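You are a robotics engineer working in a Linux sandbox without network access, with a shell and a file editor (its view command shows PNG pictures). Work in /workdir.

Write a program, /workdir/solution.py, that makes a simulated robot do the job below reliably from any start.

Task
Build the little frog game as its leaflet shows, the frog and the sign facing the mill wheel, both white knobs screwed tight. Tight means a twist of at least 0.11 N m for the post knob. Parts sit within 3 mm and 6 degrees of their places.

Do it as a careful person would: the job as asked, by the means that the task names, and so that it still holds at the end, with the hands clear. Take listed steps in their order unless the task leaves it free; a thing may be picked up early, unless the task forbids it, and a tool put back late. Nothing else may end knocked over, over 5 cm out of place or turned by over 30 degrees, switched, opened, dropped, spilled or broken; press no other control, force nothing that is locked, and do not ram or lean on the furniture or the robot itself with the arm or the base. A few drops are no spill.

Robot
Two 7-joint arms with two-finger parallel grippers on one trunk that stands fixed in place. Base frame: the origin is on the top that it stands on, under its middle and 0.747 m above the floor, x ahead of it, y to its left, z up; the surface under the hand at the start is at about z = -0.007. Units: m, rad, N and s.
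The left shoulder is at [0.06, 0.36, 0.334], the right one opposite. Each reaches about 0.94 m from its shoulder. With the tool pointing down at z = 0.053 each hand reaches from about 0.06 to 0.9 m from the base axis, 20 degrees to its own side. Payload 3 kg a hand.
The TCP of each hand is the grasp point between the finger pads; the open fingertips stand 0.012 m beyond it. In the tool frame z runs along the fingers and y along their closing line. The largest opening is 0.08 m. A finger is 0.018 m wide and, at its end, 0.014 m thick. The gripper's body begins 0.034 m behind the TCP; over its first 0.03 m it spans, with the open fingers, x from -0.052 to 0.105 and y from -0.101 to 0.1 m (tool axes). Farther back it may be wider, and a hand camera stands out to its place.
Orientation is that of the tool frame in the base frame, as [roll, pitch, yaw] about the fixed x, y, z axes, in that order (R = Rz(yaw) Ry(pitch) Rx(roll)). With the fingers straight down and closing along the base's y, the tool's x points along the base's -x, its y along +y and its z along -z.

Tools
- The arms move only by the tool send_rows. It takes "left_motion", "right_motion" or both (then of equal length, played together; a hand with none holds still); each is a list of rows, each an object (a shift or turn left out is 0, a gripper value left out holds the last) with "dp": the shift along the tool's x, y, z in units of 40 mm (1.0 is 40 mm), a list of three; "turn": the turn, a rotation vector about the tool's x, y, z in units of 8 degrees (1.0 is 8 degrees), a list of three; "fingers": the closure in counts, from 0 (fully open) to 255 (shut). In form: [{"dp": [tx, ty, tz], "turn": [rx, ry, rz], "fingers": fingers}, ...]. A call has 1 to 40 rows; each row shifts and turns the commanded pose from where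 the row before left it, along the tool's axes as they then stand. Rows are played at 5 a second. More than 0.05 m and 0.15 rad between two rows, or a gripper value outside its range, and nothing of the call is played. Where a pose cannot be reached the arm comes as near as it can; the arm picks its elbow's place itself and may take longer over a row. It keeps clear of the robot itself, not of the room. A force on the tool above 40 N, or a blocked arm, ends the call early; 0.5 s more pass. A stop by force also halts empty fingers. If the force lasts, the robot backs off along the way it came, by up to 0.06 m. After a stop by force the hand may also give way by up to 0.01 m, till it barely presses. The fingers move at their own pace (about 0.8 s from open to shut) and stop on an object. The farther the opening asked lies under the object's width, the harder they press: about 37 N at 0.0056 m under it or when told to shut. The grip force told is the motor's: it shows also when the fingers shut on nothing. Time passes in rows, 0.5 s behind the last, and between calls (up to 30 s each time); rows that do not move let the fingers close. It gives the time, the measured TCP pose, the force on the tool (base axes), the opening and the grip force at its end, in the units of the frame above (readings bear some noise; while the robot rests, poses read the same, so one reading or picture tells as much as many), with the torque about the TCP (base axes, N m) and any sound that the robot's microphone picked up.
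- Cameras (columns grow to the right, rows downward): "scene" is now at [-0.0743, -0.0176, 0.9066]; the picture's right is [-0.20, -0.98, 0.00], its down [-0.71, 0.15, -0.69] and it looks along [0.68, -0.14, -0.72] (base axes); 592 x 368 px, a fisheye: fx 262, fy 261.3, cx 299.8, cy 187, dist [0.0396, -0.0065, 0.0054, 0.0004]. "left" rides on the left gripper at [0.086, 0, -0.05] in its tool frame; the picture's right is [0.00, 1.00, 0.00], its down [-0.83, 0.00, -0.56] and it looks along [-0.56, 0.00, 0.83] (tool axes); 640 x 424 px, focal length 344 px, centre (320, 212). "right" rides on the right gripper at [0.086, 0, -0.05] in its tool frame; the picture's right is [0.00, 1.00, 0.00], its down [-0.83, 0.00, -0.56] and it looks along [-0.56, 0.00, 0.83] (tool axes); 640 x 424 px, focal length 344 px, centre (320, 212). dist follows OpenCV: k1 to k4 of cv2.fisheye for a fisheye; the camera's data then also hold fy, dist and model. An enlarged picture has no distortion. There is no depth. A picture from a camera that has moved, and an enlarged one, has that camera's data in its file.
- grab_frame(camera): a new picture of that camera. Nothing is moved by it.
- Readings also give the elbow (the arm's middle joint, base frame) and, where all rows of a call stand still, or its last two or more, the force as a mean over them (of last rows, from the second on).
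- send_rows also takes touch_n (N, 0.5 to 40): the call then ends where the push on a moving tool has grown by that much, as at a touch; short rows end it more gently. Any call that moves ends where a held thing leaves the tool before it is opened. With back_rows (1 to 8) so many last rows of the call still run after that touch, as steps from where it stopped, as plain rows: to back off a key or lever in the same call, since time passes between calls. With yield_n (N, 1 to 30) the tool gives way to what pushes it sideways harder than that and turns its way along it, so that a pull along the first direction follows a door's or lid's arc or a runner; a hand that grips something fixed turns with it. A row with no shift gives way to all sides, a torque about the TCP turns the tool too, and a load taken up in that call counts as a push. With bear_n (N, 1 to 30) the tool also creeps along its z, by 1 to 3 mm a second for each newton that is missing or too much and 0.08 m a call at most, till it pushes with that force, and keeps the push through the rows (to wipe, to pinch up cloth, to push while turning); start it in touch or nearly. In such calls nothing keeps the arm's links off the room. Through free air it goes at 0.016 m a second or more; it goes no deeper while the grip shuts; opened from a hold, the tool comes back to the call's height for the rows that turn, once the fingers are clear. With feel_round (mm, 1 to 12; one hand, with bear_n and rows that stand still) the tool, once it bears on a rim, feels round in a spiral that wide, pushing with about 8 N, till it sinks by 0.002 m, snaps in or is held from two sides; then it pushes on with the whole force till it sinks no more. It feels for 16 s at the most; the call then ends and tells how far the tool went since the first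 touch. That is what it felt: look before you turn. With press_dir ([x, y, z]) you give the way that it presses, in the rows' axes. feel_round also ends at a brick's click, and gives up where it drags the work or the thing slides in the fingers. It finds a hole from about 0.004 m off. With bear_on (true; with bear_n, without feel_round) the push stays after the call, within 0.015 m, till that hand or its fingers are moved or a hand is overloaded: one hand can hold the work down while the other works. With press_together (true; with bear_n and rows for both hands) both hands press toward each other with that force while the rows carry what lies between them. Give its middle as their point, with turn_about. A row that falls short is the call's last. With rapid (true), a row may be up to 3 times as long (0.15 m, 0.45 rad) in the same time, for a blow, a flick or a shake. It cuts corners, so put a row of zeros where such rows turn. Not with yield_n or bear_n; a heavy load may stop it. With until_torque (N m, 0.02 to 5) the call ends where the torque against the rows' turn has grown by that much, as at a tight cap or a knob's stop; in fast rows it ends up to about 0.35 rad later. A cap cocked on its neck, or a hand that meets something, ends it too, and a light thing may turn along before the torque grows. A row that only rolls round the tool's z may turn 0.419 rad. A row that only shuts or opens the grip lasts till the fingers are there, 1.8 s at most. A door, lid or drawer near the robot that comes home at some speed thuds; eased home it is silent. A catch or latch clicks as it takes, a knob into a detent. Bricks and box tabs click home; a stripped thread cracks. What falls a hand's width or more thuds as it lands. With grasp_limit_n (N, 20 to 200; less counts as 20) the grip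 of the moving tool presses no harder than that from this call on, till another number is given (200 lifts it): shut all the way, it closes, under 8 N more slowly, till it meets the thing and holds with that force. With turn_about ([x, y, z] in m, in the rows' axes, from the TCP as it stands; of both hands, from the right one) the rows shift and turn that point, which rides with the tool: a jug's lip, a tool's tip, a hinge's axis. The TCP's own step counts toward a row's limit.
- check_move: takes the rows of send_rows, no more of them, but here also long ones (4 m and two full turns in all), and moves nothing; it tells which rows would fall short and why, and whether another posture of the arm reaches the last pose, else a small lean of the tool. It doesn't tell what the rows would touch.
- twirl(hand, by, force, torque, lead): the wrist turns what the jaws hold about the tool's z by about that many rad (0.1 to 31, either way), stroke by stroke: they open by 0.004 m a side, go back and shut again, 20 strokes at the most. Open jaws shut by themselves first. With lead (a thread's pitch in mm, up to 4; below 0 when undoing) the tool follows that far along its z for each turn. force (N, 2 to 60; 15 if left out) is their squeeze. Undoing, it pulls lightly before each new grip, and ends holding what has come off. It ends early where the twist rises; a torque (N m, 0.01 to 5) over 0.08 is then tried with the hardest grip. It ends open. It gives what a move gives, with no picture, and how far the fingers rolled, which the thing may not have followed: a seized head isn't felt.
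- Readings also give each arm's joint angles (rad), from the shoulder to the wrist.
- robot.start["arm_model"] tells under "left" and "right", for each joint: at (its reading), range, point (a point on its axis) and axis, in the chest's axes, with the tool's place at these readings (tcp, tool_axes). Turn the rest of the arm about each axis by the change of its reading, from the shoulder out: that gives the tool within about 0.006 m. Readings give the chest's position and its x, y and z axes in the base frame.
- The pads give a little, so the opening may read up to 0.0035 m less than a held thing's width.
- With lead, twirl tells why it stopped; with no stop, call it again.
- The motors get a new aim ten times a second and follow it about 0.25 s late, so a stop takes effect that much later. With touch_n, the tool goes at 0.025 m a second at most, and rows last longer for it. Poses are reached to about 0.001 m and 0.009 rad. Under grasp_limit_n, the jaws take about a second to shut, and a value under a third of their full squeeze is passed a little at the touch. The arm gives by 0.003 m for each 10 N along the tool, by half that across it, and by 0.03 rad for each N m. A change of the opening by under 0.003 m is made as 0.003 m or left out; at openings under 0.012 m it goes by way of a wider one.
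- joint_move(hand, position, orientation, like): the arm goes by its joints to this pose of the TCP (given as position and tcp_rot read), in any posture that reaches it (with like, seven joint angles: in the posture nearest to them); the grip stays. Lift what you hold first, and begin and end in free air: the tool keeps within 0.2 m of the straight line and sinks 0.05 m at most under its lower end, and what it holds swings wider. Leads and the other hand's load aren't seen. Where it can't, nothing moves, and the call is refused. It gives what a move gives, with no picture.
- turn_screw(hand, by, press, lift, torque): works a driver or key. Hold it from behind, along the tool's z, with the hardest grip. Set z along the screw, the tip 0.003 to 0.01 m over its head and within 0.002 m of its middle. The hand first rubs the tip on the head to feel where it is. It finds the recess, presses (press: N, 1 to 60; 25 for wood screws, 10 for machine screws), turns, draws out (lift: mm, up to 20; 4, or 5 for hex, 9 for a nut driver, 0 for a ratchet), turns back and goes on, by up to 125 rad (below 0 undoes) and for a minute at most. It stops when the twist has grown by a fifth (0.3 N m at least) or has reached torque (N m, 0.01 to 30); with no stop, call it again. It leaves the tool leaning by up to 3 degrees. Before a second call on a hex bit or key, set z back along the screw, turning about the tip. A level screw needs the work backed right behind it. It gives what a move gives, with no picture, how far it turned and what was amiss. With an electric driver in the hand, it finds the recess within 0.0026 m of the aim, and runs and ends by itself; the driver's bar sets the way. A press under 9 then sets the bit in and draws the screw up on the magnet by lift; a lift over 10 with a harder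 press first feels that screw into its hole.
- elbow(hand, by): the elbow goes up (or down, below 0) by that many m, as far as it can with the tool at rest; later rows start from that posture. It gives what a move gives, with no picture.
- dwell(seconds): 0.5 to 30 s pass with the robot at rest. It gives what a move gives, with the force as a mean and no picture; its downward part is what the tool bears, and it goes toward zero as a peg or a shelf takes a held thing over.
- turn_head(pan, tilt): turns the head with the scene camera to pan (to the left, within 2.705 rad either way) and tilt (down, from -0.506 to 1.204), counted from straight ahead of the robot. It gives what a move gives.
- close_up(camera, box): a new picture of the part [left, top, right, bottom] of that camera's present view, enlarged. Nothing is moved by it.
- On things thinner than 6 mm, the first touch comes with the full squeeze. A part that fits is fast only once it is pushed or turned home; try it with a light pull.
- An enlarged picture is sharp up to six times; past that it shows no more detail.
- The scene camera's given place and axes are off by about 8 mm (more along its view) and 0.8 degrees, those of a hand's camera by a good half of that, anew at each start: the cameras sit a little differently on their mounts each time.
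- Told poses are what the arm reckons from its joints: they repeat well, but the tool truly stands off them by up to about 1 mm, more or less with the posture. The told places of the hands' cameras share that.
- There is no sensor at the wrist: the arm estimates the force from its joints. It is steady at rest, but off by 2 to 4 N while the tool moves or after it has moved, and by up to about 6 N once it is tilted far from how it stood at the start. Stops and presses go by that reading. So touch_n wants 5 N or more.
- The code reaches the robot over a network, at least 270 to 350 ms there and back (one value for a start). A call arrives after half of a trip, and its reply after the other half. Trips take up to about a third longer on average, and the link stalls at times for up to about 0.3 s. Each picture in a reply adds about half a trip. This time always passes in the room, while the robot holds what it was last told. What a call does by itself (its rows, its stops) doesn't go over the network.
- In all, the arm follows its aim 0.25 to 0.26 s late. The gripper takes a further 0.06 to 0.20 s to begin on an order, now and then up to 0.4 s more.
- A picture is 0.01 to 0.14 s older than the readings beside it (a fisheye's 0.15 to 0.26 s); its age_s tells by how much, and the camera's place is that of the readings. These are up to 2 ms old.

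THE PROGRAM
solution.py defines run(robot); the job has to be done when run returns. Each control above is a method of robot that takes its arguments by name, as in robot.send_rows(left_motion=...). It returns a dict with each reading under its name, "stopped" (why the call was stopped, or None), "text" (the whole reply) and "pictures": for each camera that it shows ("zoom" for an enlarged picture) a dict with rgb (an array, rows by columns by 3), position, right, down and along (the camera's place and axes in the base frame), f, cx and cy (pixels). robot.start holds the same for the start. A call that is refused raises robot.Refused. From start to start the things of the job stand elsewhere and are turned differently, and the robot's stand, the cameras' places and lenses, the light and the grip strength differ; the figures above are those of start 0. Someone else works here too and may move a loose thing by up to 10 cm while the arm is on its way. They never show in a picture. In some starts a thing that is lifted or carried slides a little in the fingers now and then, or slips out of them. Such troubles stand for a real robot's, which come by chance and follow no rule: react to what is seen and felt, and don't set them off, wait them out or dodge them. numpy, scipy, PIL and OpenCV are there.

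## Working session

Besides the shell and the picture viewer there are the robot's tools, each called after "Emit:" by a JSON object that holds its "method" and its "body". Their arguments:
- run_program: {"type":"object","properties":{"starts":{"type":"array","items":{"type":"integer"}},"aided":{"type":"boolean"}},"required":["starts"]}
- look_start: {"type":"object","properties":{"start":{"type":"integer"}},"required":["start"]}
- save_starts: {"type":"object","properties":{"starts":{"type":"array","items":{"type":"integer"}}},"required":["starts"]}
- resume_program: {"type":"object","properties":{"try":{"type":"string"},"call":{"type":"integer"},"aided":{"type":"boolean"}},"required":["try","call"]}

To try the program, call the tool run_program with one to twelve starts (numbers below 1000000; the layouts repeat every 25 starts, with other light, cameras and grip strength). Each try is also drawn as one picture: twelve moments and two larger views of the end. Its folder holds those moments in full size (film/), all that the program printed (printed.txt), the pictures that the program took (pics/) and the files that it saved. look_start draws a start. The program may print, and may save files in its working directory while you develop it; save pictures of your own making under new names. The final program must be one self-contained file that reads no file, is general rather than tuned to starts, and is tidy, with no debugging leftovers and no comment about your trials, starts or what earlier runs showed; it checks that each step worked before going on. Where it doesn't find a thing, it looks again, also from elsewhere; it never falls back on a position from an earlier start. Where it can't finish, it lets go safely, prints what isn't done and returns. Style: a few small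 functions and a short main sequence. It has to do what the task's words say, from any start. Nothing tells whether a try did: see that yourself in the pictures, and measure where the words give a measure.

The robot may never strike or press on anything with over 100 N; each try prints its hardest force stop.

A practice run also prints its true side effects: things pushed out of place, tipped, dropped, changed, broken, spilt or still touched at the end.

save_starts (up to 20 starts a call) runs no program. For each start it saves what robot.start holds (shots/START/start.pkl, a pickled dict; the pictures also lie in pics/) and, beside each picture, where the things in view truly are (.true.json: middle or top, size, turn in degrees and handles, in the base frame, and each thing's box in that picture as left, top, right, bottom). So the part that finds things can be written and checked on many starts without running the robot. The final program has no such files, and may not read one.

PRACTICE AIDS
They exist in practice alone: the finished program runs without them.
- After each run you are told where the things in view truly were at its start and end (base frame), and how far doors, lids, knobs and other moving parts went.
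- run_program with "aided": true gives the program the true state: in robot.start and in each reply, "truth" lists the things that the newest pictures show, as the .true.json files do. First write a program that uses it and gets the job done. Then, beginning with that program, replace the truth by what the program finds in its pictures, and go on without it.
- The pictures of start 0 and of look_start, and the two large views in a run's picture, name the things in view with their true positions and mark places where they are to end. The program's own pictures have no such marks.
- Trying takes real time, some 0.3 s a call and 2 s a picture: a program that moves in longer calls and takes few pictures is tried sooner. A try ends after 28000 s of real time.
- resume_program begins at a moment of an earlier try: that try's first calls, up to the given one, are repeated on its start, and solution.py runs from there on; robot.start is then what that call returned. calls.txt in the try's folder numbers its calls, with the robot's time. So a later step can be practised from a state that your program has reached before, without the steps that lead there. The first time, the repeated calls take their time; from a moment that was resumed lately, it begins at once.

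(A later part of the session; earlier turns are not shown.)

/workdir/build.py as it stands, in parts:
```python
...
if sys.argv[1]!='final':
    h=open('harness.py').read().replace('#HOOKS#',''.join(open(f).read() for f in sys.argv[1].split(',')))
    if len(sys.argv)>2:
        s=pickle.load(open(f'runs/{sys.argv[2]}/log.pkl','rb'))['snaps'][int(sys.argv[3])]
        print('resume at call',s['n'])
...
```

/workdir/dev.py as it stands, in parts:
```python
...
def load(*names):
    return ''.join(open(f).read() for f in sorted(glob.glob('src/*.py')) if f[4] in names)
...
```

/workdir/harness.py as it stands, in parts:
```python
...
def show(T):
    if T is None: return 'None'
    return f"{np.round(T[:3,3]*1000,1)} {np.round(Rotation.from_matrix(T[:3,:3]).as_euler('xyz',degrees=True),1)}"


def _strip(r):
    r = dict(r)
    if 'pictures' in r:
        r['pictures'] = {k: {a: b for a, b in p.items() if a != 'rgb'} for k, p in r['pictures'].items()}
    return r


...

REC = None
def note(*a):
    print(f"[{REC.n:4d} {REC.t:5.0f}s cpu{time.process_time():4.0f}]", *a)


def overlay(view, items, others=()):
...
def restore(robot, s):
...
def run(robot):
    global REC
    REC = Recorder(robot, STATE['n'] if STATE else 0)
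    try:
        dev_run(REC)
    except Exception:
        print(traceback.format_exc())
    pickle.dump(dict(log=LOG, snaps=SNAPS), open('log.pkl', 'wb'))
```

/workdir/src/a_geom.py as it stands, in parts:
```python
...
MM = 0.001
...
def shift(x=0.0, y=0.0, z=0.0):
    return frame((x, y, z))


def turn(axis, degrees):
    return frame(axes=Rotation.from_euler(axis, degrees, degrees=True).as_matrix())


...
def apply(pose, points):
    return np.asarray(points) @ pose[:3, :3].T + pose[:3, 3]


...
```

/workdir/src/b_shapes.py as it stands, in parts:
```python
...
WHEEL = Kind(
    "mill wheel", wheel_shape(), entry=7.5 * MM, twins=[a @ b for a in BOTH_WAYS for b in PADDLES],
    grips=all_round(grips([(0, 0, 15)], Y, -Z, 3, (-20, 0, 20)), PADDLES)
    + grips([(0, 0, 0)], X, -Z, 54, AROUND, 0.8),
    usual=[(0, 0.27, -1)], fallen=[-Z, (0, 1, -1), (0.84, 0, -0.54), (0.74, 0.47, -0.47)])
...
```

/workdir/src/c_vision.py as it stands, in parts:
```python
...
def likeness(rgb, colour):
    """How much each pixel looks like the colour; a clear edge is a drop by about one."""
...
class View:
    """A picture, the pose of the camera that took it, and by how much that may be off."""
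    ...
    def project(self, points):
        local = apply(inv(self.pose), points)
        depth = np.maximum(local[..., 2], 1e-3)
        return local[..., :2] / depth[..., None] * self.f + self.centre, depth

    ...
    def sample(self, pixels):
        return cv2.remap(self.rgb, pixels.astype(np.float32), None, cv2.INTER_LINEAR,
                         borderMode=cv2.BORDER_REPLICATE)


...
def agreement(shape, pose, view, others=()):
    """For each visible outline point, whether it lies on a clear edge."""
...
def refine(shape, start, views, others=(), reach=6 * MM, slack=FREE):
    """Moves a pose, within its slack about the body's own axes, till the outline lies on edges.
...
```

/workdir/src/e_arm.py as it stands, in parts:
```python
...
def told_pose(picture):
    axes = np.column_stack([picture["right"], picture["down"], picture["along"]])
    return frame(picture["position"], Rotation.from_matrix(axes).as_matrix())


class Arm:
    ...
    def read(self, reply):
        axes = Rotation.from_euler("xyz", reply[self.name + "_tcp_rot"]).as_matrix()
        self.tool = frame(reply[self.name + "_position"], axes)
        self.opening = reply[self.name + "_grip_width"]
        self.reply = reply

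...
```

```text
[  29    60s cpu  39]   search mill wheel 1 [ 0.35 -0.17  0.02] [ 382.1 -162.5   14.8] [-15.5   0.8  95.2] 0.51
[  29    60s cpu  47]   search mill wheel 4 [0.35 0.37 0.02] [355.8 296.5   2.5] [ -4.8  -2.5 -83.2] 0.45
[  29    60s cpu  51]   search mill wheel 4 [ 0.35 -0.17  0.02] [ 381.6 -162.3   16. ] [-15.8  10.9  91.8] 0.56
[  31    60s cpu  54]   search mill wheel 5 [0.31 0.1  0.02] [287.4 279.9  22.9] [-18.4  -5.7 -84.4] 0.41
[  31    60s cpu  57]   search bridge 2 [0.35 0.37 0.02] [332.9 435.5  -5.7] [-0.4 -0.5 97.9] 0.71
[  31    60s cpu  59]   search bridge 2 [ 0.35 -0.17  0.02] [ 283.1 -192.6   -2.6] [  2.6  11.4 156. ] 0.95
[  31    60s cpu  62]   search bridge 2 [0.35 0.37 0.02] [332.9 435.5  -5.7] [-0.4 -0.5 97.9] 0.71
[  31    60s cpu  64]   search bridge 2 [ 0.35 -0.17  0.02] [ 283.1 -192.6   -2.6] [  2.6  11.4 156. ] 0.95
[  36    60s cpu  65] sign [400.  375.4   1.3] [  0.1  -0.1 -83. ] [399.91 375.49  56.3 ]
[  36    60s cpu  65] side panel [340.2 367.9   1.7] [  0.5  -0.2 -82.9] [340.06 367.91  21.67]
[  36    60s cpu  65] side panel [340.2 367.8   1.7] [-0.5  0.2 97.1] [340.06 367.91  21.68]
[  36    60s cpu  65] knob [ 385.3 -238.4    1.3] [  -0.8   -0.9 -140.4] [ 385.64 -238.42   17.27]
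[  36    60s cpu  65] knob [ 385.3 -238.4    1.3] [  -0.8   -0.9 -140.4] [ 385.64 -238.42   17.27]
[  36    60s cpu  65] frog [472.8 -97.1   2.3] [  -0.3    0.6 -128.3] [471.82 -96.62  28.23]
[  36    60s cpu  65] sun [ 453.5 -208.9    1.4] [  0.4  -0.1 -84.5] [ 453.23 -208.85   34.3 ]
[  36    60s cpu  65] mill wheel None None
[  36    60s cpu  65] bridge [ 283.1 -192.6   -2.6] [  2.6  11.4 156. ] [ 279.79 -190.09   17.33]
[  36    60s cpu  65] bridge [ 283.1 -192.6   -2.6] [  2.6  11.4 156. ] [ 279.79 -190.09   17.33]
[  36    60s cpu  65] leaflet [472.6 324.4  -7.9] [  0.    0.  -86.8] [544.23 328.41 123.8 ]
[  36    60s cpu  65] leaflet [ 593.2 -150.1   -7.9] [ -0.   -0.  -84.5] [ 664.59 -143.16  123.8 ]
[  36    60s cpu  65] figure board [ 383.  -159.4   -8. ] [ -0.   -0.  -84.6] [ 382.98 -159.36   11.04]
[  36    60s cpu  65] panel rack [398.3 375.8  -7.9] [  0.   -0.  -82.4] [398.3  375.78   3.55]

start 6: the program ran to its end; ended at 95 s after 34 calls; force stops 0; side effects: none; picture: runs/007_start6/film.png
truly, at the start (base frame, m): frog game case middle [0.317, -0.002, 0.081], turned -80.0 degrees; sign panel middle [0.388, 0.284, 0.059], turned -82.0 degrees; side panel middle [0.269, 0.268, 0.024], turned -82.0 degrees; side panel middle [0.303, 0.258, 0.024], turned -86.0 degrees; brass frog middle [0.443, -0.202, 0.031], turned -76.0 degrees; brass bridge middle [0.274, -0.186, 0.025], turned -23.0 degrees; brass bridge middle [0.264, -0.31, 0.025], turned 94.0 degrees; mill wheel middle [0.348, -0.266, 0.027], turned -88.0 degrees; brass sun middle [0.42, -0.319, 0.037], turned -88.0 degrees; post knob middle [0.346, -0.188, 0.02], turned -88.0 degrees; post knob middle [0.299, -0.384, 0.017], turned 155.0 degrees; pump piston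 leaflet middle [0.67, -0.237, 0.128], turned -84.0 degrees; frog game leaflet middle [0.583, 0.297, 0.128], turned -86.0 degrees; figure board middle [0.353, -0.266, 0.014], turned -88.0 degrees
truly, at the end (base frame, m): frog game case middle [0.317, -0.002, 0.081], turned -80.0 degrees; sign panel middle [0.388, 0.284, 0.059], turned -82.0 degrees; side panel middle [0.269, 0.268, 0.024], turned -82.0 degrees; side panel middle [0.303, 0.258, 0.024], turned -86.0 degrees; brass frog middle [0.443, -0.202, 0.031], turned -76.0 degrees; brass bridge middle [0.274, -0.186, 0.025], turned -23.0 degrees; brass bridge middle [0.264, -0.31, 0.025], turned 94.0 degrees; mill wheel middle [0.348, -0.266, 0.027], turned -88.0 degrees; brass sun middle [0.42, -0.319, 0.037], turned -88.0 degrees; post knob middle [0.346, -0.188, 0.02], turned -88.0 degrees; post knob middle [0.299, -0.384, 0.017], turned 155.0 degrees
3
[  29    57s cpu  16]   search knob 1 [ 0.36 -0.27  0.03] [ 300.1 -376.8    3.1] [-21.7 -16.  146.8] 0.97
[  29    57s cpu  20]   search frog 1 [0.36 0.27 0.03] [306.9 190.7 -15.8] [  -4.    -6.  -176.2] 0.55
[  29    57s cpu  23]   search frog 1 [ 0.36 -0.27  0.03] [ 445.  -201.7    6.2] [  0.5  -0.1 -76. ] 0.82
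[  29    57s cpu  26]   search sun 1 [0.36 0.27 0.03] [371.7 359.6  -3.6] [  0.2  -7.8 -92.9] 0.71
[  29    57s cpu  29]   search sun 1 [ 0.36 -0.27  0.03] [ 425.1 -320.     4.9] [  4.2  -2.  -91.1] 0.83
[  29    57s cpu  32]   search mill wheel 1 [0.36 0.27 0.03] [289.3 193.7  19. ] [-23.8  -5.4  93.4] 0.49
[  29    57s cpu  34]   search mill wheel 1 [ 0.36 -0.27  0.03] [ 348.2 -266.2   27.2] [-14.8   0.7  92.5] 0.76
[  29    57s cpu  38]   search bridge 2 [0.36 0.27 0.03] [308.9 187.5  -1.6] [-2.4 -2.4 90.6] 0.6
[  29    57s cpu  41]   search bridge 2 [ 0.36 -0.27  0.03] [ 274.4 -186.1    5.3] [  0.3   0.  -23.1] 0.93
[  29    57s cpu  45]   search bridge 2 [0.36 0.27 0.03] [308.9 187.5  -1.6] [-2.4 -2.4 90.6] 0.6
[  29    57s cpu  48]   search bridge 2 [ 0.36 -0.27  0.03] [ 274.4 -186.2    5.3] [  0.2   0.  -23. ] 0.94
[  34    57s cpu  49] sign [386.9 283.1   5. ] [-0.1  0.7 97.4] [386.74 283.74  59.99]
[  34    57s cpu  49] side panel [301.8 256.9   4.5] [-0.6  1.  94.2] [301.52 257.2   24.5 ]
[  34    57s cpu  49] side panel [301.8 256.9   4.5] [  0.6  -1.  -85.8] [301.52 257.25  24.51]
[  34    57s cpu  49] knob [ 300.1 -376.8    3.1] [-21.7 -16.  146.8] [ 300.27 -384.04   17.35]
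[  34    57s cpu  49] knob [ 300.1 -376.8    3.1] [-21.7 -16.  146.8] [ 300.27 -384.04   17.35]
[  34    57s cpu  49] frog [ 445.  -201.7    6.2] [  0.5  -0.1 -76. ] [ 443.65 -202.01   32.05]
[  34    57s cpu  49] sun [ 425.1 -320.     4.9] [  4.2  -2.  -91.1] [ 422.74 -318.76   37.73]
[  34    57s cpu  49] mill wheel [ 348.2 -266.2   27.2] [-14.8   0.7  92.5] [ 348.25 -266.17   27.24]
[  34    57s cpu  49] bridge [ 274.4 -186.1    5.3] [  0.3   0.  -23.1] [ 274.41 -186.22   25.68]
[  34    57s cpu  49] bridge [ 274.4 -186.2    5.3] [  0.2   0.  -23. ] [ 274.41 -186.23   25.69]
[  34    57s cpu  49] leaflet [488.  290.3  -4.5] [ -0.    0.  -85.9] [559.6  295.37 127.28]
[  34    57s cpu  49] leaflet [ 578.1 -244.4   -4.5] [ -0.   -0.  -83.9] [ 649.44 -236.86  127.28]
[  34    57s cpu  49] figure board [ 353.4 -264.8   -4.5] [  0.   -0.  -87.8] [ 353.35 -264.78   14.53]
[  34    57s cpu  49] panel rack [363.6 256.8  -4.5] [ -0.    0.  -84.9] [363.59 256.79   7.04]

start 7: the program ran to its end; ended at 95 s after 34 calls; force stops 0; side effects: none; picture: runs/007_start7/film.png
truly, at the start (base frame, m): frog game case middle [0.323, 0.101, 0.077], turned -87.0 degrees; sign panel middle [0.41, 0.368, 0.056], turned -91.0 degrees; side panel middle [0.29, 0.37, 0.021], turned -91.0 degrees; side panel middle [0.35, 0.369, 0.021], turned -91.0 degrees; brass frog middle [0.431, -0.147, 0.027], turned 173.0 degrees; brass bridge middle [0.276, -0.108, 0.021], turned -93.0 degrees; brass bridge middle [0.23, -0.249, 0.012], turned 73.0 degrees; mill wheel middle [0.338, -0.166, 0.023], turned -93.0 degrees; brass sun middle [0.406, -0.224, 0.034], turned -93.0 degrees; post knob middle [0.314, -0.099, 0.017], turned 84.0 degrees; post knob middle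 [0.351, -0.244, 0.017], turned 19.0 degrees; pump piston leaflet middle [0.643, -0.177, 0.125], turned -91.0 degrees; frog game leaflet middle [0.623, 0.423, 0.125], turned -97.0 degrees; panel rack middle [0.35, 0.369, 0.003], turned -91.0 degrees; figure board middle [0.343, -0.166, 0.011], turned -93.0 degrees
truly, at the end (base frame, m): frog game case middle [0.323, 0.101, 0.077], turned -87.0 degrees; sign panel middle [0.41, 0.368, 0.056], turned -91.0 degrees; side panel middle [0.29, 0.37, 0.021], turned -91.0 degrees; side panel middle [0.35, 0.369, 0.021], turned -91.0 degrees; brass frog middle [0.431, -0.147, 0.027], turned 173.0 degrees; brass bridge middle [0.276, -0.108, 0.021], turned -93.0 degrees; brass bridge middle [0.23, -0.249, 0.012], turned 73.0 degrees; mill wheel middle [0.338, -0.166, 0.023], turned -93.0 degrees; brass sun middle [0.406, -0.224, 0.034], turned -93.0 degrees; post knob middle [0.314, -0.099, 0.017], turned 84.0 degrees; post knob middle [0.351, -0.244, 0.017], turned 19.0 degrees
7s cpu  26]   search frog 1 [ 0.36 -0.17  0.02] [ 429.7 -150.     2.5] [  0.8  -0.1 172.6] 0.74
[  29    57s cpu  50]   search frog 9 [0.36 0.37 0.02] [424.1 333.9   6.9] [ -0.1 -13.8  -1.6] 0.5
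[  29    57s cpu  61]   search frog 9 [ 0.36 -0.17  0.02] [ 429.7 -150.     2.6] [  0.6  -0.1 172.6] 0.74
[  29    57s cpu  64]   search sun 1 [0.36 0.37 0.02] [346.2 441.5 -10.5] [ -3.7  -0.2 -91.5] 0.76
[  29    57s cpu  66]   search sun 1 [ 0.36 -0.17  0.02] [ 405.7 -224.4    2.2] [  0.8  -0.2 -92.8] 0.9
[  29    57s cpu  68]   search mill wheel 1 [0.36 0.37 0.02] [415.7 287.5  13.8] [ -6.6   6.8 176. ] 0.57
[  29    57s cpu  69]   search mill wheel 1 [ 0.36 -0.17  0.02] [ 337.2 -166.2   24.6] [-15.8   4.9  84.8] 0.79
[  29    57s cpu  73]   search bridge 2 [0.36 0.37 0.02] [349.2 301.   -5.3] [  0.5  -0.5 -91. ] 0.59
[  29    57s cpu  74]   search bridge 2 [ 0.36 -0.17  0.02] [ 230.1 -249.2   -7.5] [   0.1   -0.1 -107.4] 0.88
[  29    57s cpu  78]   search bridge 2 [0.36 0.37 0.02] [349.2 301.   -5.3] [  0.5  -0.5 -91. ] 0.59
[  29    57s cpu  79]   search bridge 2 [ 0.36 -0.17  0.02] [ 230.1 -249.2   -7.5] [-0.1  0.1 72.6] 0.88
[  34    57s cpu  80] sign [409.6 367.2   1.4] [-0.3  0.3 88.7] [409.33 367.5   56.35]
[  34    57s cpu  80] side panel [349.2 368.6   1.1] [  0.3  -0.5 -91.4] [349.11 368.73  21.08]
[  34    57s cpu  80] side panel [349.2 368.6   1.1] [  0.3  -0.5 -91.4] [349.11 368.73  21.08]
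[  34    57s cpu  80] knob [ 350.3 -245.1    1.2] [   1.    -0.1 -166.3] [ 350.25 -244.83   17.17]
[  34    57s cpu  80] knob [ 350.3 -245.1    1.2] [   1.    -0.  -166.3] [ 350.25 -244.83   17.17]
[  34    57s cpu  80] frog [ 429.7 -150.     2.6] [  0.6  -0.1 172.6] [ 429.97 -148.56   28.44]
[  34    57s cpu  80] sun [ 405.7 -224.4    2.2] [  0.8  -0.2 -92.8] [ 405.23 -224.3    35.15]
[  34    57s cpu  80] mill wheel [ 337.2 -166.2   24.6] [-15.8   4.9  84.8] [ 337.24 -166.23   24.62]
[  34    57s cpu  80] bridge [ 230.1 -249.2   -7.5] [   0.1   -0.1 -107.4] [ 230.06 -249.2    12.92]
[  34    57s cpu  80] bridge [ 230.1 -249.2   -7.5] [-0.1  0.1 72.6] [ 230.06 -249.2    12.91]
[  34    57s cpu  80] leaflet [ 549.9 -175.7   -7.9] [ -0.   -0.  -90.9] [ 621.62 -176.81  123.87]
[  34    57s cpu  80] leaflet [529.5 433.8  -7.9] [ -0.    0.  -97.3] [600.66 424.77 123.87]
[  34    57s cpu  80] figure board [ 343.  -165.7   -7.9] [  0.   -0.  -92.8] [ 342.96 -165.67   11.11]
[  34    57s cpu  80] panel rack [408.  368.6  -7.9] [  0.   -0.  -89.7] [408.   368.64   3.62]

start 8: the program ran to its end; ended at 98 s after 34 calls; force stops 0; side effects: none; picture: runs/007_start8/film.png
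truly, at the start (base frame, m): frog game case middle [0.355, 0.077, 0.077], turned -84.0 degrees; sign panel middle [0.418, 0.367, 0.055], turned -77.0 degrees; side panel middle [0.302, 0.34, 0.02], turned -77.0 degrees; side panel middle [0.36, 0.354, 0.02], turned -77.0 degrees; brass frog middle [0.503, -0.135, 0.024], turned 5.0 degrees; brass bridge middle [0.248, -0.207, -0.002], turned -42.0 degrees; brass bridge middle [0.507, -0.259, 0.012], turned -111.0 degrees; mill wheel middle [0.388, -0.181, 0.023], turned -84.0 degrees; brass sun middle [0.464, -0.228, 0.033], turned -84.0 degrees; post knob middle [0.347, -0.092, 0.016], turned 100.0 degrees; post knob middle [0.418, -0.296, 0.012], turned -32.0 degrees; pump piston leaflet middle [0.697, -0.158, 0.124], turned -84.0 degrees; figure board middle [0.394, -0.181, 0.01], turned -84.0 degrees; frog game leaflet middle [0.634, 0.399, 0.124], turned -85.0 degrees
truly, at the end (base frame, m): frog game case middle [0.355, 0.077, 0.077], turned -84.0 degrees; sign panel middle [0.418, 0.367, 0.055], turned -77.0 degrees; side panel middle [0.302, 0.34, 0.02], turned -77.0 degrees; side panel middle [0.36, 0.354, 0.02], turned -77.0 degrees; brass frog middle [0.503, -0.135, 0.024], turned 5.0 degrees; brass bridge middle [0.248, -0.207, -0.002], turned -42.0 degrees; brass bridge middle [0.507, -0.259, 0.012], turned -111.0 degrees; mill wheel middle [0.388, -0.181, 0.023], turned -84.0 degrees; brass sun middle [0.464, -0.228, 0.033], turned -84.0 degrees; post knob middle [0.347, -0.092, 0.016], turned 100.0 degrees; post knob middle [0.418, -0.296, 0.012], turned -32.0 degrees
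pu  21]   search knob 1 [ 0.4  -0.19  0.02] [ 418.2 -289.1   -2.4] [ -22.8    8.  -155.8] 0.97
[  29    59s cpu  25]   search frog 1 [0.4  0.35 0.02] [431.6 344.4  14.4] [-7.4 -7.3  9.2] 0.43
[  29    59s cpu  28]   search frog 1 [ 0.4  -0.19  0.02] [ 491.2 -133.4    0.9] [ 0.1 25.4  5.6] 0.84
[  29    59s cpu  31]   search sun 1 [0.4  0.35 0.02] [394.  460.    0.5] [ 0.1  1.4 91.5] 0.64
[  29    59s cpu  33]   search sun 1 [ 0.4  -0.19  0.02] [ 464.7 -227.5    0.7] [  0.5  -0.3 -83.7] 0.77
[  29    59s cpu  36]   search mill wheel 1 [0.4  0.35 0.02] [318.2 264.5  10.1] [-24.   -0.4 103.5] 0.5
[  29    59s cpu  38]   search mill wheel 1 [ 0.4  -0.19  0.02] [ 387.7 -180.4   23.5] [-15.2   5.9  95. ] 0.76
[  29    59s cpu  43]   search bridge 2 [0.4  0.35 0.02] [319.3 278.7  -6.9] [ -5.   -2.7 110.7] 0.56
[  29    59s cpu  45]   search bridge 2 [ 0.4  -0.19  0.02] [ 506.8 -257.4   -8.3] [  -0.1    0.6 -109.9] 0.96
[  29    59s cpu  50]   search bridge 2 [0.4  0.35 0.02] [319.3 278.7  -6.9] [ -5.   -2.7 110.7] 0.56
[  29    59s cpu  52]   search bridge 2 [ 0.4  -0.19  0.02] [ 506.7 -257.4   -8.2] [  -0.1    0.6 -109.9] 0.96
[  34    59s cpu  53] sign [417.9 367.    0.7] [  0.1  -0.7 -77.1] [417.66 367.57  55.73]
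[  34    59s cpu  53] side panel [301.  339.8   0.2] [ -0.    0.7 103.1] [300.93 340.01  20.18]
[  34    59s cpu  53] side panel [301.  339.8   0.2] [ -0.    0.7 103.1] [300.93 340.01  20.17]
[  34    59s cpu  53] knob [ 418.2 -289.1   -2.4] [ -22.8    8.  -155.8] [ 418.84 -295.64   12.21]
[  34    59s cpu  53] knob [ 418.2 -289.1   -2.4] [ -22.8    8.  -155.8] [ 418.84 -295.64   12.21]
[  34    59s cpu  53] frog [ 491.2 -133.4    0.9] [ 0.1 25.4  5.6] [ 502.42 -133.6    24.23]
[  34    59s cpu  53] sun [ 464.7 -227.5    0.7] [  0.5  -0.3 -83.7] [ 464.38 -227.39   33.66]
[  34    59s cpu  53] mill wheel [ 387.7 -180.4   23.5] [-15.2   5.9  95. ] [ 387.72 -180.43   23.51]
[  34    59s cpu  53] bridge [ 506.8 -257.4   -8.3] [  -0.1    0.6 -109.9] [ 506.73 -257.58   12.11]
[  34    59s cpu  53] bridge [ 506.7 -257.4   -8.2] [  -0.1    0.6 -109.9] [ 506.66 -257.63   12.24]
[  34    59s cpu  53] leaflet [ 604.2 -166.1   -8.4] [ -0.   -0.  -83.5] [ 675.48 -158.03  123.34]
[  34    59s cpu  53] leaflet [539.5 391.3  -8.4] [ -0.    0.  -84.7] [610.98 397.97 123.33]
[  34    59s cpu  53] figure board [ 393.2 -179.4   -8.4] [ -0.   -0.  -83.6] [ 393.16 -179.41   10.58]
[  34    59s cpu  53] panel rack [361.5 354.1  -8.4] [  0.  -0. -77.] [361.46 354.07   3.1 ]

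start 9: the program ran to its end; ended at 98 s after 34 calls; force stops 0; side effects: none; picture: runs/007_start9/film.png
truly, at the start (base frame, m): frog game case middle [0.342, 0.062, 0.079], turned -84.0 degrees; sign panel middle [0.412, 0.334, 0.057], turned -83.0 degrees; side panel middle [0.293, 0.321, 0.022], turned -83.0 degrees; side panel middle [0.353, 0.327, 0.022], turned -83.0 degrees; brass frog middle [0.463, -0.156, 0.029], turned 22.0 degrees; brass bridge middle [0.304, -0.148, 0.023], turned 177.0 degrees; brass bridge middle [0.296, -0.282, 0.023], turned -94.0 degrees; mill wheel middle [0.363, -0.232, 0.025], turned -94.0 degrees; brass sun middle [0.43, -0.291, 0.035], turned -94.0 degrees; post knob middle [0.369, -0.154, 0.018], turned -94.0 degrees; post knob middle [0.477, -0.29, 0.015], turned -74.0 degrees; pump piston leaflet middle [0.683, -0.173, 0.126], turned -84.0 degrees; frog game leaflet middle [0.579, 0.423, 0.126], turned -84.0 degrees; figure board middle [0.369, -0.232, 0.012], turned -94.0 degrees
truly, at the end (base frame, m): frog game case middle [0.342, 0.062, 0.079], turned -84.0 degrees; sign panel middle [0.412, 0.334, 0.057], turned -83.0 degrees; side panel middle [0.293, 0.321, 0.022], turned -83.0 degrees; side panel middle [0.353, 0.327, 0.022], turned -83.0 degrees; brass frog middle [0.463, -0.156, 0.029], turned 22.0 degrees; brass bridge middle [0.304, -0.148, 0.023], turned 177.0 degrees; brass bridge middle [0.296, -0.282, 0.023], turned -94.0 degrees; mill wheel middle [0.363, -0.232, 0.025], turned -94.0 degrees; brass sun middle [0.43, -0.291, 0.035], turned -94.0 degrees; post knob middle [0.369, -0.154, 0.018], turned -94.0 degrees; post knob middle [0.477, -0.29, 0.015], turned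 -74.0 degrees; frog game leaflet middle [0.579, 0.423, 0.126], turned -84.0 degrees
.5] 0.37
[  29    58s cpu  21]   search knob 1 [ 0.38 -0.21  0.02] [ 470.1 -289.6    1.1] [ -24.2   -8.9 -111.8] 0.86
[  29    58s cpu  25]   search frog 1 [0.38 0.33 0.02] [420.9 357.5  12.5] [-1.  -6.4  6.2] 0.47
[  29    58s cpu  28]   search frog 1 [ 0.38 -0.21  0.02] [ 462.1 -155.3    5.2] [ 0.5  0.5 21.9] 0.82
[  29    58s cpu  31]   search sun 1 [0.38 0.33 0.02] [400.1 410.5  -6.1] [ 0.2  8.3 92.3] 0.71
[  29    58s cpu  33]   search sun 1 [ 0.38 -0.21  0.02] [ 433.1 -292.3    3.2] [  2.6  -1.4 -95.4] 0.84
[  29    58s cpu  36]   search mill wheel 1 [0.38 0.33 0.02] [303.5 242.4  16.5] [-16.4 -20.6 -93.6] 0.45
[  29    58s cpu  38]   search mill wheel 1 [ 0.38 -0.21  0.02] [ 363.7 -231.6   25.9] [-15.6   3.1  85.8] 0.86
[  29    58s cpu  43]   search bridge 2 [0.38 0.33 0.02] [345.9 394.9  -3.5] [-0.8  0.3 96.8] 0.76
[  29    58s cpu  45]   search bridge 2 [ 0.38 -0.21  0.02] [ 304.4 -148.     3.8] [-0.1 -0.6 -3.3] 0.94
[  29    58s cpu  49]   search bridge 2 [0.38 0.33 0.02] [345.9 394.9  -3.5] [-0.8  0.3 96.8] 0.76
[  29    58s cpu  51]   search bridge 2 [ 0.38 -0.21  0.02] [ 304.4 -148.     3.8] [  0.1   0.6 176.7] 0.94
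[  34    58s cpu  52] sign [411.8 333.8   2.6] [  0.   -0.4 -83.8] [411.72 334.17  57.56]
[  34    58s cpu  52] side panel [352.3 327.3   2.7] [  0.6  -0.5 -83.7] [352.06 327.47  22.65]
[  34    58s cpu  52] side panel [352.3 327.3   2.7] [  0.6  -0.5 -83.7] [352.06 327.47  22.65]
[  34    58s cpu  52] knob [ 470.1 -289.6    1.1] [ -24.2   -8.9 -111.8] [ 477.02 -289.95   15.55]
[  34    58s cpu  52] knob [ 470.1 -289.6    1.1] [ -24.2   -8.9 -111.8] [ 477.02 -289.95   15.55]
[  34    58s cpu  52] frog [ 462.1 -155.3    5.2] [ 0.5  0.5 21.9] [ 462.83 -156.53   31.1 ]
[  34    58s cpu  52] sun [ 433.1 -292.3    3.2] [  2.6  -1.4 -95.4] [ 431.64 -291.41   36.07]
[  34    58s cpu  52] mill wheel [ 363.7 -231.6   25.9] [-15.6   3.1  85.8] [ 363.7  -231.58   25.88]
[  34    58s cpu  52] bridge [ 304.4 -148.     3.8] [-0.1 -0.6 -3.3] [ 304.22 -147.93   24.21]
[  34    58s cpu  52] bridge [ 304.4 -148.     3.8] [  0.1   0.6 176.7] [ 304.21 -147.92   24.21]
[  34    58s cpu  52] leaflet [ 590.7 -182.6   -6.3] [ -0.   -0.  -83.7] [ 662.   -174.71  125.46]
[  34    58s cpu  52] leaflet [488.9 411.3  -6.3] [ -0.    0.  -82.6] [560.07 420.47 125.46]
[  34    58s cpu  52] figure board [ 369.1 -231.1   -6.3] [  0.   -0.  -93.6] [ 369.07 -231.13   12.71]
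[  34    58s cpu  52] panel rack [412.2 335.   -6.3] [ -0.  -0. -84.] [412.21 335.04   5.22]

start 10: the program ran to its end; ended at 108 s after 36 calls; force stops 0; side effects: none; picture: runs/007_start10/film.png
truly, at the start (base frame, m): frog game case middle [0.341, -0.012, 0.079], turned -92.0 degrees; sign panel middle [0.418, 0.256, 0.057], turned -92.0 degrees; side panel middle [0.298, 0.259, 0.022], turned -92.0 degrees; side panel middle [0.358, 0.257, 0.022], turned -92.0 degrees; brass frog middle [0.453, -0.234, 0.029], turned -31.0 degrees; brass bridge middle [0.278, -0.205, 0.023], turned -169.0 degrees; brass bridge middle [0.242, -0.354, 0.019], turned 150.0 degrees; mill wheel middle [0.339, -0.299, 0.025], turned -98.0 degrees; brass sun middle [0.401, -0.364, 0.035], turned -98.0 degrees; post knob middle [0.339, -0.233, 0.018], turned -79.0 degrees; post knob middle [0.328, -0.377, 0.018], turned -98.0 degrees; frog game leaflet middle [0.606, 0.281, 0.126], turned -92.0 degrees; pump piston leaflet middle [0.647, -0.291, 0.126], turned -92.0 degrees; figure board middle [0.345, -0.3, 0.012], turned -98.0 degrees
truly, at the end (base frame, m): frog game case middle [0.341, -0.012, 0.079], turned -92.0 degrees; sign panel middle [0.418, 0.256, 0.057], turned -92.0 degrees; side panel middle [0.298, 0.259, 0.022], turned -92.0 degrees; side panel middle [0.358, 0.257, 0.022], turned -92.0 degrees; brass frog middle [0.453, -0.234, 0.029], turned -31.0 degrees; brass bridge middle [0.278, -0.205, 0.023], turned -169.0 degrees; brass bridge middle [0.242, -0.354, 0.019], turned 150.0 degrees; mill wheel middle [0.339, -0.299, 0.025], turned -98.0 degrees; brass sun middle [0.401, -0.364, 0.035], turned -98.0 degrees; post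 knob middle [0.339, -0.233, 0.018], turned -79.0 degrees; post knob middle [0.328, -0.377, 0.018], turned -98.0 degrees
 search sun 1 [0.38 0.26 0.02] [423.8 345.5  -7. ] [  0.1   6.3 -82.4] 0.7
[  29    57s cpu  33]   search sun 1 [ 0.38 -0.28  0.02] [ 400.2 -365.1   -0.1] [-0.1  0.3 82. ] 0.83
[  29    57s cpu  36]   search mill wheel 1 [0.38 0.26 0.02] [292.4 176.   20.7] [-20.    0.9 -86.1] 0.47
[  29    57s cpu  39]   search mill wheel 1 [ 0.38 -0.28  0.02] [ 339.  -299.9   22. ] [-14.6  -0.1  81.6] 0.68
[  29    57s cpu  46]   search mill wheel 4 [0.38 0.26 0.02] [424.2 167.9  16.6] [-49.6  -2.5  89.7] 0.54
[  29    57s cpu  49]   search mill wheel 4 [ 0.38 -0.28  0.02] [ 339.  -299.9   22. ] [-14.6  -0.2  81.7] 0.68
[  31    57s cpu  51]   search mill wheel 5 [ 0.34 -0.01  0.02] [363.4 166.2  23.3] [-58.7  48.8  31.3] 0.34
[  31    57s cpu  54]   search bridge 2 [0.38 0.26 0.02] [300.  324.2  -5.3] [-0.4  0.5 88.5] 0.78
[  31    57s cpu  56]   search bridge 2 [ 0.38 -0.28  0.02] [ 277.7 -205.     0.1] [  -0.    -0.1 -169.3] 0.92
[  31    57s cpu  59]   search bridge 2 [0.38 0.26 0.02] [300.  324.2  -5.3] [-0.4  0.5 88.5] 0.78
[  31    57s cpu  60]   search bridge 2 [ 0.38 -0.28  0.02] [ 277.7 -205.     0.1] [  -0.    -0.1 -169.3] 0.92
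[  36    57s cpu  61] sign [418.1 254.1   1.2] [  0.3  -0.1 -91.6] [417.75 254.18  56.22]
[  36    57s cpu  61] side panel [297.5 257.4   1.7] [  0.1  -0.2 -91.6] [297.41 257.46  21.7 ]
[  36    57s cpu  61] side panel [297.5 257.4   1.6] [  0.1  -0.1 -91.6] [297.42 257.47  21.65]
[  36    57s cpu  61] knob [ 328.1 -377.3    0.1] [  1.3   0.9 167.8] [ 327.95 -376.88   16.12]
[  36    57s cpu  61] knob [ 328.  -377.3    0.1] [   1.4   -0.1 -166.3] [ 327.95 -376.88   16.14]
[  36    57s cpu  61] frog [ 452.8 -232.4    1.7] [  1.6   1.4 -31.2] [ 452.34 -234.36   27.53]
[  36    57s cpu  61] sun [ 400.2 -365.1   -0.1] [-0.1  0.3 82. ] [ 400.19 -364.9    32.84]
[  36    57s cpu  61] mill wheel [ 339.  -299.9   22. ] [-14.6  -0.2  81.7] [ 339.01 -299.86   22.02]
[  36    57s cpu  61] bridge [ 277.7 -205.     0.1] [  -0.    -0.1 -169.3] [ 277.74 -205.     20.53]
[  36    57s cpu  61] bridge [ 277.7 -205.     0.1] [  -0.    -0.1 -169.3] [ 277.74 -204.99   20.51]
[  36    57s cpu  61] leaflet [ 553.  -288.9   -9. ] [ -0.   -0.  -91.5] [ 624.73 -290.82  122.73]
[  36    57s cpu  61] leaflet [511.6 282.6  -9. ] [ -0.    0.  -92.3] [583.29 279.75 122.73]
[  36    57s cpu  61] figure board [ 344.  -299.2   -9. ] [  0.   -0.  -98.6] [ 344.04 -299.18    9.98]
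[  36    57s cpu  61] panel rack [238.4 261.5  -9. ] [-0.   0.  86.5] [238.43 261.51   2.49]

start 11: the program ran to its end; ended at 97 s after 34 calls; force stops 0; side effects: none; picture: runs/007_start11/film.png
truly, at the start (base frame, m): frog game case middle [0.321, 0.131, 0.079], turned -173.0 degrees; sign panel middle [0.367, 0.423, 0.058], turned -74.0 degrees; side panel middle [0.252, 0.391, 0.023], turned -74.0 degrees; side panel middle [0.31, 0.407, 0.023], turned -74.0 degrees; brass frog middle [0.465, -0.075, 0.028], turned -139.0 degrees; brass bridge middle [0.268, -0.076, 0.023], turned 104.0 degrees; brass bridge middle [0.29, -0.237, 0.014], turned -16.0 degrees; mill wheel middle [0.354, -0.12, 0.025], turned -83.0 degrees; brass sun middle [0.43, -0.166, 0.036], turned -83.0 degrees; post knob middle [0.318, -0.037, 0.019], turned -173.0 degrees; post knob middle [0.399, -0.231, 0.015], turned 157.0 degrees; pump piston leaflet middle [0.662, -0.094, 0.126], turned -83.0 degrees; figure board middle [0.359, -0.119, 0.013], turned -83.0 degrees; frog game leaflet middle [0.545, 0.417, 0.126], turned -86.0 degrees
truly, at the end (base frame, m): frog game case middle [0.321, 0.131, 0.079], turned -173.0 degrees; sign panel middle [0.367, 0.423, 0.058], turned -74.0 degrees; side panel middle [0.252, 0.391, 0.023], turned -74.0 degrees; side panel middle [0.31, 0.407, 0.023], turned -74.0 degrees; brass frog middle [0.465, -0.075, 0.028], turned -139.0 degrees; brass bridge middle [0.268, -0.076, 0.023], turned 104.0 degrees; brass bridge middle [0.29, -0.237, 0.014], turned -16.0 degrees; mill wheel middle [0.354, -0.12, 0.025], turned -83.0 degrees; brass sun middle [0.43, -0.166, 0.036], turned -83.0 degrees; post knob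 middle [0.318, -0.037, 0.019], turned -173.0 degrees; post knob middle [0.399, -0.231, 0.015], turned 157.0 degrees; frog game leaflet middle [0.545, 0.417, 0.126], turned -86.0 degrees
3.9] 0.38
[  29    58s cpu  23]   search knob 1 [ 0.36 -0.14  0.03] [ 398.8 -223.7    2.4] [-24.9  -7.8 170.4] 0.97
[  29    58s cpu  28]   search frog 1 [0.36 0.4  0.03] [348.4 497.8   2. ] [-11.9   6.3 163.3] 0.4
[  29    58s cpu  31]   search frog 1 [ 0.36 -0.14  0.03] [459.7 -76.5   5.3] [  -7.9  -13.1 -139.1] 0.81
[  29    58s cpu  34]   search sun 1 [0.36 0.4  0.03] [337.4 521.1   7.9] [ 0.1 -5.9 74.4] 0.69
[  29    58s cpu  37]   search sun 1 [ 0.36 -0.14  0.03] [ 431.3 -165.2    4.6] [-0.6 -0.4 96.7] 0.78
[  29    58s cpu  40]   search mill wheel 1 [0.36 0.4  0.03] [231.9 457.8  13.5] [-11.4   0.  106.1] 0.46
[  29    58s cpu  43]   search mill wheel 1 [ 0.36 -0.14  0.03] [ 354.  -118.4   28.1] [-14.5   4.9  95.4] 0.79
[  29    58s cpu  47]   search bridge 2 [0.36 0.4  0.03] [271.1 324.5  -1.8] [  0.3  -2.7 -74.9] 0.54
[  29    58s cpu  49]   search bridge 2 [ 0.36 -0.14  0.03] [ 291.  -235.6   -4.1] [  0.3  -0.4 -16.4] 0.91
[  29    58s cpu  54]   search bridge 2 [0.36 0.4  0.03] [271.1 324.5  -1.8] [  0.3  -2.7 -74.9] 0.54
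[  29    58s cpu  56]   search bridge 2 [ 0.36 -0.14  0.03] [ 291.  -235.6   -4.1] [ -0.3   0.4 163.6] 0.91
[  34    58s cpu  57] sign [367.7 423.5   3.3] [  0.1  -0.1 -74.3] [367.63 423.58  58.35]
[  34    58s cpu  57] side panel [252.3 391.1   3.3] [ -0.2   0.2 105.8] [252.17 391.15  23.28]
[  34    58s cpu  57] side panel [252.3 391.1   3.3] [  0.2  -0.2 -74.2] [252.17 391.15  23.28]
[  34    58s cpu  57] knob [ 398.8 -223.7    2.4] [-24.9  -7.8 170.4] [ 399.59 -230.63   16.79]
[  34    58s cpu  57] knob [ 398.8 -223.7    2.4] [-24.9  -7.8 170.4] [ 399.59 -230.63   16.79]
[  34    58s cpu  57] frog [459.7 -76.5   5.3] [  -7.9  -13.1 -139.1] [465.64 -74.52  30.45]
[  34    58s cpu  57] sun [ 431.3 -165.2    4.6] [-0.6 -0.4 96.7] [ 430.92 -165.43   37.56]
[  34    58s cpu  57] mill wheel [ 354.  -118.4   28.1] [-14.5   4.9  95.4] [ 353.98 -118.38   28.13]
[  34    58s cpu  57] bridge [ 291.  -235.6   -4.1] [  0.3  -0.4 -16.4] [ 290.79 -235.69   16.3 ]
[  34    58s cpu  57] bridge [ 291.  -235.6   -4.1] [ -0.3   0.4 163.6] [ 290.78 -235.69   16.28]
[  34    58s cpu  57] leaflet [454.1 408.3  -4.7] [ -0.    0.  -84.7] [525.55 415.   127.04]
[  34    58s cpu  57] leaflet [ 569.1 -104.7   -4.7] [ -0.   -0.  -83.4] [640.4  -96.49 127.04]
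[  34    58s cpu  57] figure board [ 359.6 -118.    -4.7] [ -0.   -0.  -83.5] [ 359.64 -117.99   14.3 ]
[  34    58s cpu  57] panel rack [195.  372.9  -4.7] [ -0.  -0. 106.] [194.96 372.92   6.8 ]
```

```bash
cd /workdir && python - <<'E'
import re
h=open('harness.py').read()
h=h.replace('''    print(f"[{REC.n:4d} {REC.t:5.0f}s cpu{time.process_time():4.0f}]", *a)''','''    print(f"[{REC.n:4d} {REC.t:4.0f}s c{time.process_time():4.0f}]", *a, file=NOTES, flush=True)''')
h=h.replace("REC = None\n","REC = None\nNOTES = None\n")
h=h.replace("    global REC\n","    global REC, NOTES\n    NOTES = NOTES or open('notes.txt', 'w')\n")
h=h.replace("        print(traceback.format_exc())","        note(traceback.format_exc()); print('CRASH')")
open('harness.py','w').write(h)
E
cat > rp.py <<'E'
"""offline helpers: exec(open('rp.py').read())"""
import sys, glob, os, json
exec(''.join(open(f).read() for f in sorted(glob.glob('/workdir/src/*.py'))))
exec(open('/workdir/harness.py').read())
NOTES=sys.stdout
def sheet(ims,cols,name='v/a.png',s=1,crop=0):
    if crop: ims=[i[:,max(0,(i.shape[1]-crop)//2):(i.shape[1]+crop)//2] for i in ims]
    h=max(i.shape[0] for i in ims); w=max(i.shape[1] for i in ims);o=[]
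    for i in ims:
        c=np.zeros((h,w,3),np.uint8); c[:i.shape[0],:i.shape[1]]=i;o.append(c)
    while len(o)%cols: o.append(np.zeros((h,w,3),np.uint8))
    g=np.vstack([np.hstack(o[i:i+cols]) for i in range(0,len(o),cols)])
    cv2.imwrite(name,g if s==1 else cv2.resize(g,None,fx=s,fy=s,interpolation=cv2.INTER_AREA))
class Done(BaseException): pass
class Replay:
    class Refused(Exception): pass
    def __init__(self,run,n=None):
        self.dir=f'/workdir/runs/{run}'; d=pickle.load(open(self.dir+'/log.pkl','rb'))
        self.log={e[0]:e for e in d['log']}; self.snaps=d['snaps']; self.n0=min(self.log)
        self.n=self.n0 if n is None else n; self.t=0
        self.files=sorted(glob.glob(self.dir+'/pics/*.png'),key=lambda f:int(os.path.basename(f).split('_')[0]))
        self.files=[f for f in self.files if not os.path.basename(f).startswith('000')]
        withpics=[k for k,e in self.log.items() if k>self.n0 and isinstance(e[3],dict) and e[3].get('pictures')]
        self.file=dict(zip(withpics[::-1],self.files[::-1]))
        self.start=self.reply(self.n0) if self.n0==0 else {}
    def reply(self,n):
        r=dict(self.log[n][3])
        r['pictures']={k:{**p,'rgb':cv2.imread(self.file[n] if n else f'{self.dir}/pics/000_{k}.png')[:,:,::-1].copy()} for k,p in r.get('pictures',{}).items()}
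        return r
    def view(self,n,mounts,doubt=1.2e-3):
        p=self.reply(n)['pictures']['zoom']; return View(p,told_pose(p)@mounts[self.log[n][2]['camera']],doubt)
    def __getattr__(self,name):
        def call(**kw):
            self.n+=1
            if self.n not in self.log or self.log[self.n][1]!=name: raise Done(f'{self.n} {name}')
            return self.reply(self.n)
        return call
def bench_at(run,k):
    global REC
    r=Replay(run); s=r.snaps[k]; r.n=s['n']; REC=r
    return r,restore(r,s)
def truth(s): return json.load(open(f'/workdir/shots/{s}/pics/000_scene.true.json'))['things']
E
cat > t.py <<'E'
exec(open('rp.py').read())
ims=[]
for s in (1,3,4,5):
    r,b=bench_at(f'007_start{s}',0)
    if s==1: print([(n,e[1],e[2].get('camera')) for n,e in r.log.items() if n>=r.n])
    t=[t for t in truth(s) if t['name']=='mill wheel'][0]
    T=shift(*t['centre'])@turn('z',t['yaw'])@turn('x',15)
    vs=[r.view(n,b.mounts) for n in (28,29)]
    T2,sc=refine(WHEEL.shape,T,vs,(),2*MM); print(show(T),show(T2),sc,[agreement(WHEEL.shape,T2,v).mean() for v in vs])
    for v in vs:
        u=v.project(T[:3,3])[0].astype(int)
        for im in (np.uint8(np.clip(v.rgb[:,:,::-1]*1.2,0,255)),overlay(v,[(WHEEL.shape,T2)])):
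            ims.append(cv2.resize(im[u[1]-50:u[1]+50,u[0]-50:u[0]+50],None,fx=3,fy=3))
sheet(ims,4)
E
export OMP_NUM_THREADS=1; python t.py
```

```text
[(24, 'close_up', 'scene'), (25, 'close_up', 'scene'), (26, 'close_up', 'scene'), (27, 'close_up', 'left'), (28, 'close_up', 'scene'), (29, 'close_up', 'right'), (30, 'close_up', 'scene'), (31, 'close_up', 'right'), (32, 'close_up', 'scene'), (33, 'close_up', 'scene'), (34, 'close_up', 'right'), (35, 'close_up', 'scene'), (36, 'close_up', 'left')]
[ 380. -317.   29.] [ 15.   0. -87.] [ 381.8 -316.4   27.5] [ 16.3   1.6 -85.6] 0.4535138613233964 [np.float64(0.8470121410157946), np.float64(0.09029226204783646)]
[ 367. -238.   23.] [ 15.  -0. -84.] [ 367.3 -237.7   23.7] [ 15.3   0.5 -82.5] 0.5754007373364444 [np.float64(0.8859660954310976), np.float64(0.3412766558783395)]
[ 380. -199.   28.] [ 15.   0. -75.] [ 381.8 -199.6   26.2] [ 14.7  -0.2 -74.3] 0.44609980498041424 [np.float64(0.9134812571785667), np.float64(0.09276197877797214)]
[ 378. -161.   23.] [ 15.   0. -85.] [ 378.4 -161.    22.2] [ 14.5   1.  -84.1] 0.42710200027005757 [np.float64(0.907933028347521), np.float64(0.08429812848030983)]
```

View /workdir/v/a.png

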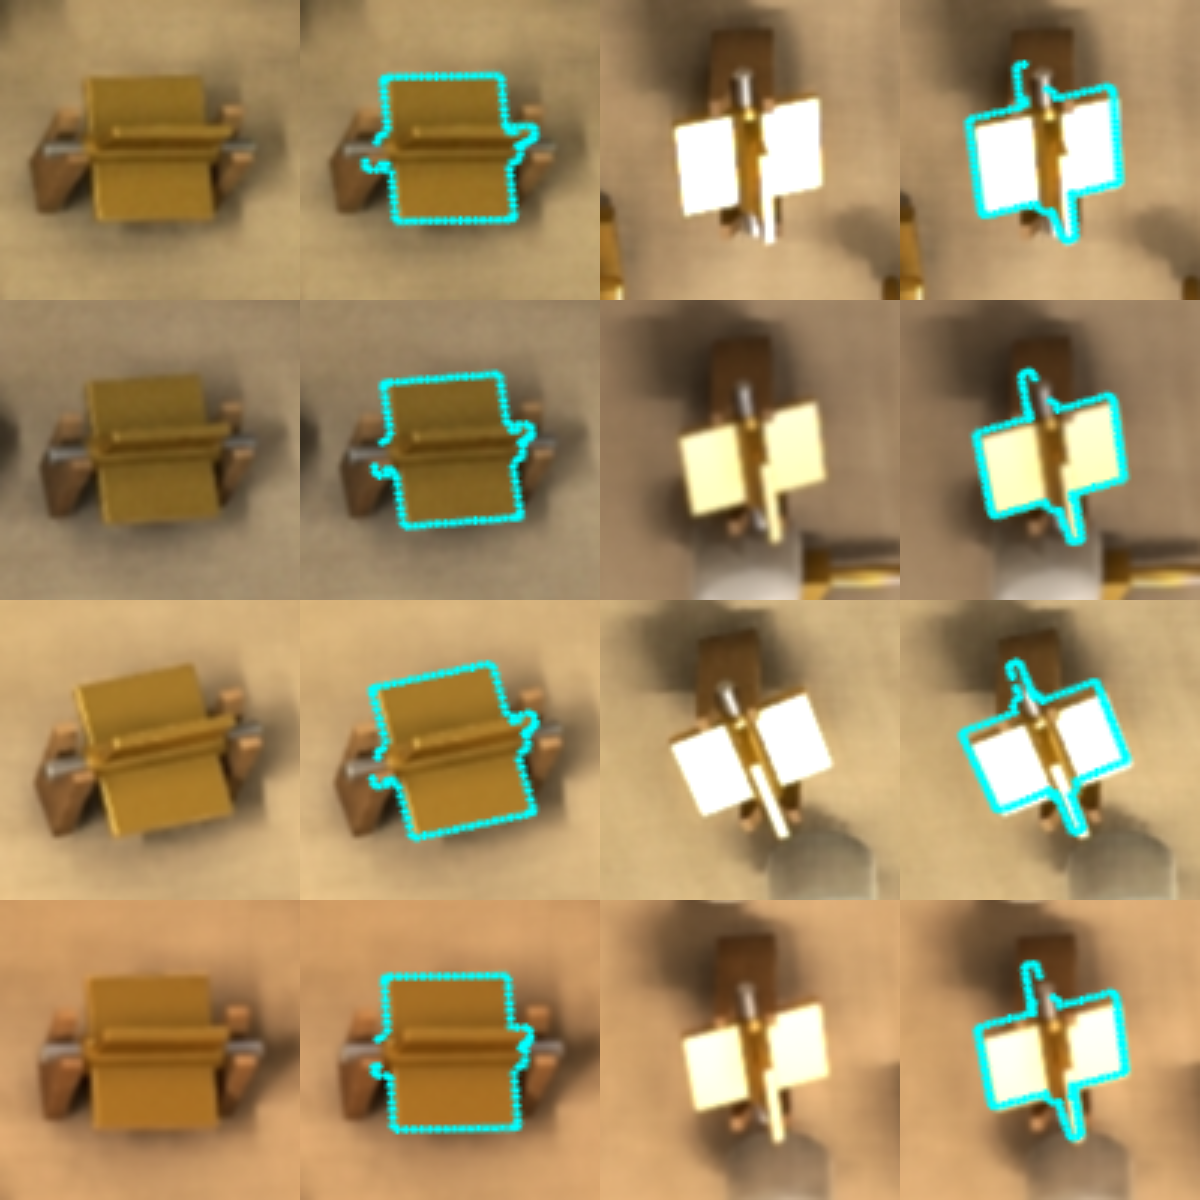

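```bash
cd /workdir && cat > t.py <<'E'
exec(open('rp.py').read())
for s in range(12):
    r,b=bench_at(f'007_start{s}',0)
    tr=truth(s); t=[t for t in tr if t['name']=='mill wheel'][0]
    T=shift(*t['centre'])@turn('z',t['yaw'])@turn('x',15)
    B=shift(*t['centre'])@turn('z',t['yaw'])
    k=[t['centre'] for t in tr if t['name']=='post knob'][1]
    for n in (29,):
        v=r.view(n,b.mounts)
        P=np.array([apply(T,(0,.011,0)),apply(B,(0,.04,-.022)),k])
        c=v.sample(v.project(P)[0][None])[0]
        print(s,'wheel',c[0].round(),'board',c[1].round(),'knob',c[2].round(),'max',v.rgb.max((0,1)).round(),'med',np.median(v.rgb,(0,1)).round(),likeness(c,0))
E
python t.py
```

```text
0 wheel [243. 235. 147.] board [115.  92.  65.] knob [126. 118.  98.] max [253. 245. 209.] med [89. 72. 49.] [2.   1.01 0.58]
1 wheel [255. 255. 254.] board [152. 124.  89.] knob [191. 179. 157.] max [255. 255. 255.] med [115.  93.  67.] [0.   1.07 0.54]
2 wheel [198. 199. 134.] board [104.  86.  61.] knob [122. 118. 100.] max [206. 206. 182.] med [78. 65. 46.] [1.57 0.94 0.53]
3 wheel [231. 225. 170.] board [123.  99.  74.] knob [154. 143. 130.] max [234. 226. 213.] med [89. 72. 53.] [1.22 0.87 0.36]
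4 wheel [254. 254. 255.] board [164. 140.  98.] knob [196. 188. 163.] max [255. 255. 255.] med [123. 102.  72.] [-0.01  1.21  0.6 ]
5 wheel [254. 253. 203.] board [169. 130.  86.] knob [193. 170. 142.] max [255. 254. 224.] med [127.  94.  63.] [1.05 1.31 0.71]
6 wheel [255. 251. 166.] board [131. 106.  72.] knob [154. 144. 119.] max [255. 255. 201.] med [100.  80.  54.] [1.87 1.15 0.68]
7 wheel [255. 212. 103.] board [118.  94.  67.] knob [143. 132. 113.] max [255. 255. 232.] med [93. 73. 52.] [2.77 0.95 0.53]
8 wheel [253. 251. 157.] board [135. 111.  85.] knob [152. 146. 132.] max [255. 255. 226.] med [102.  83.  63.] [2.08 0.84 0.36]
9 wheel [251. 232. 133.] board [138. 109.  74.] knob [167. 153. 126.] max [255. 253. 229.] med [106.  83.  56.] [2.32 1.18 0.73]
10 wheel [250. 242. 160.] board [136. 108.  76.] knob [162. 149. 129.] max [254. 249. 225.] med [101.  80.  56.] [1.83 1.05 0.51]
11 wheel [242. 225. 129.] board [132. 110.  80.] knob [153. 148. 132.] max [253. 247. 213.] med [100.  83.  60.] [2.27 0.98 0.44]
```

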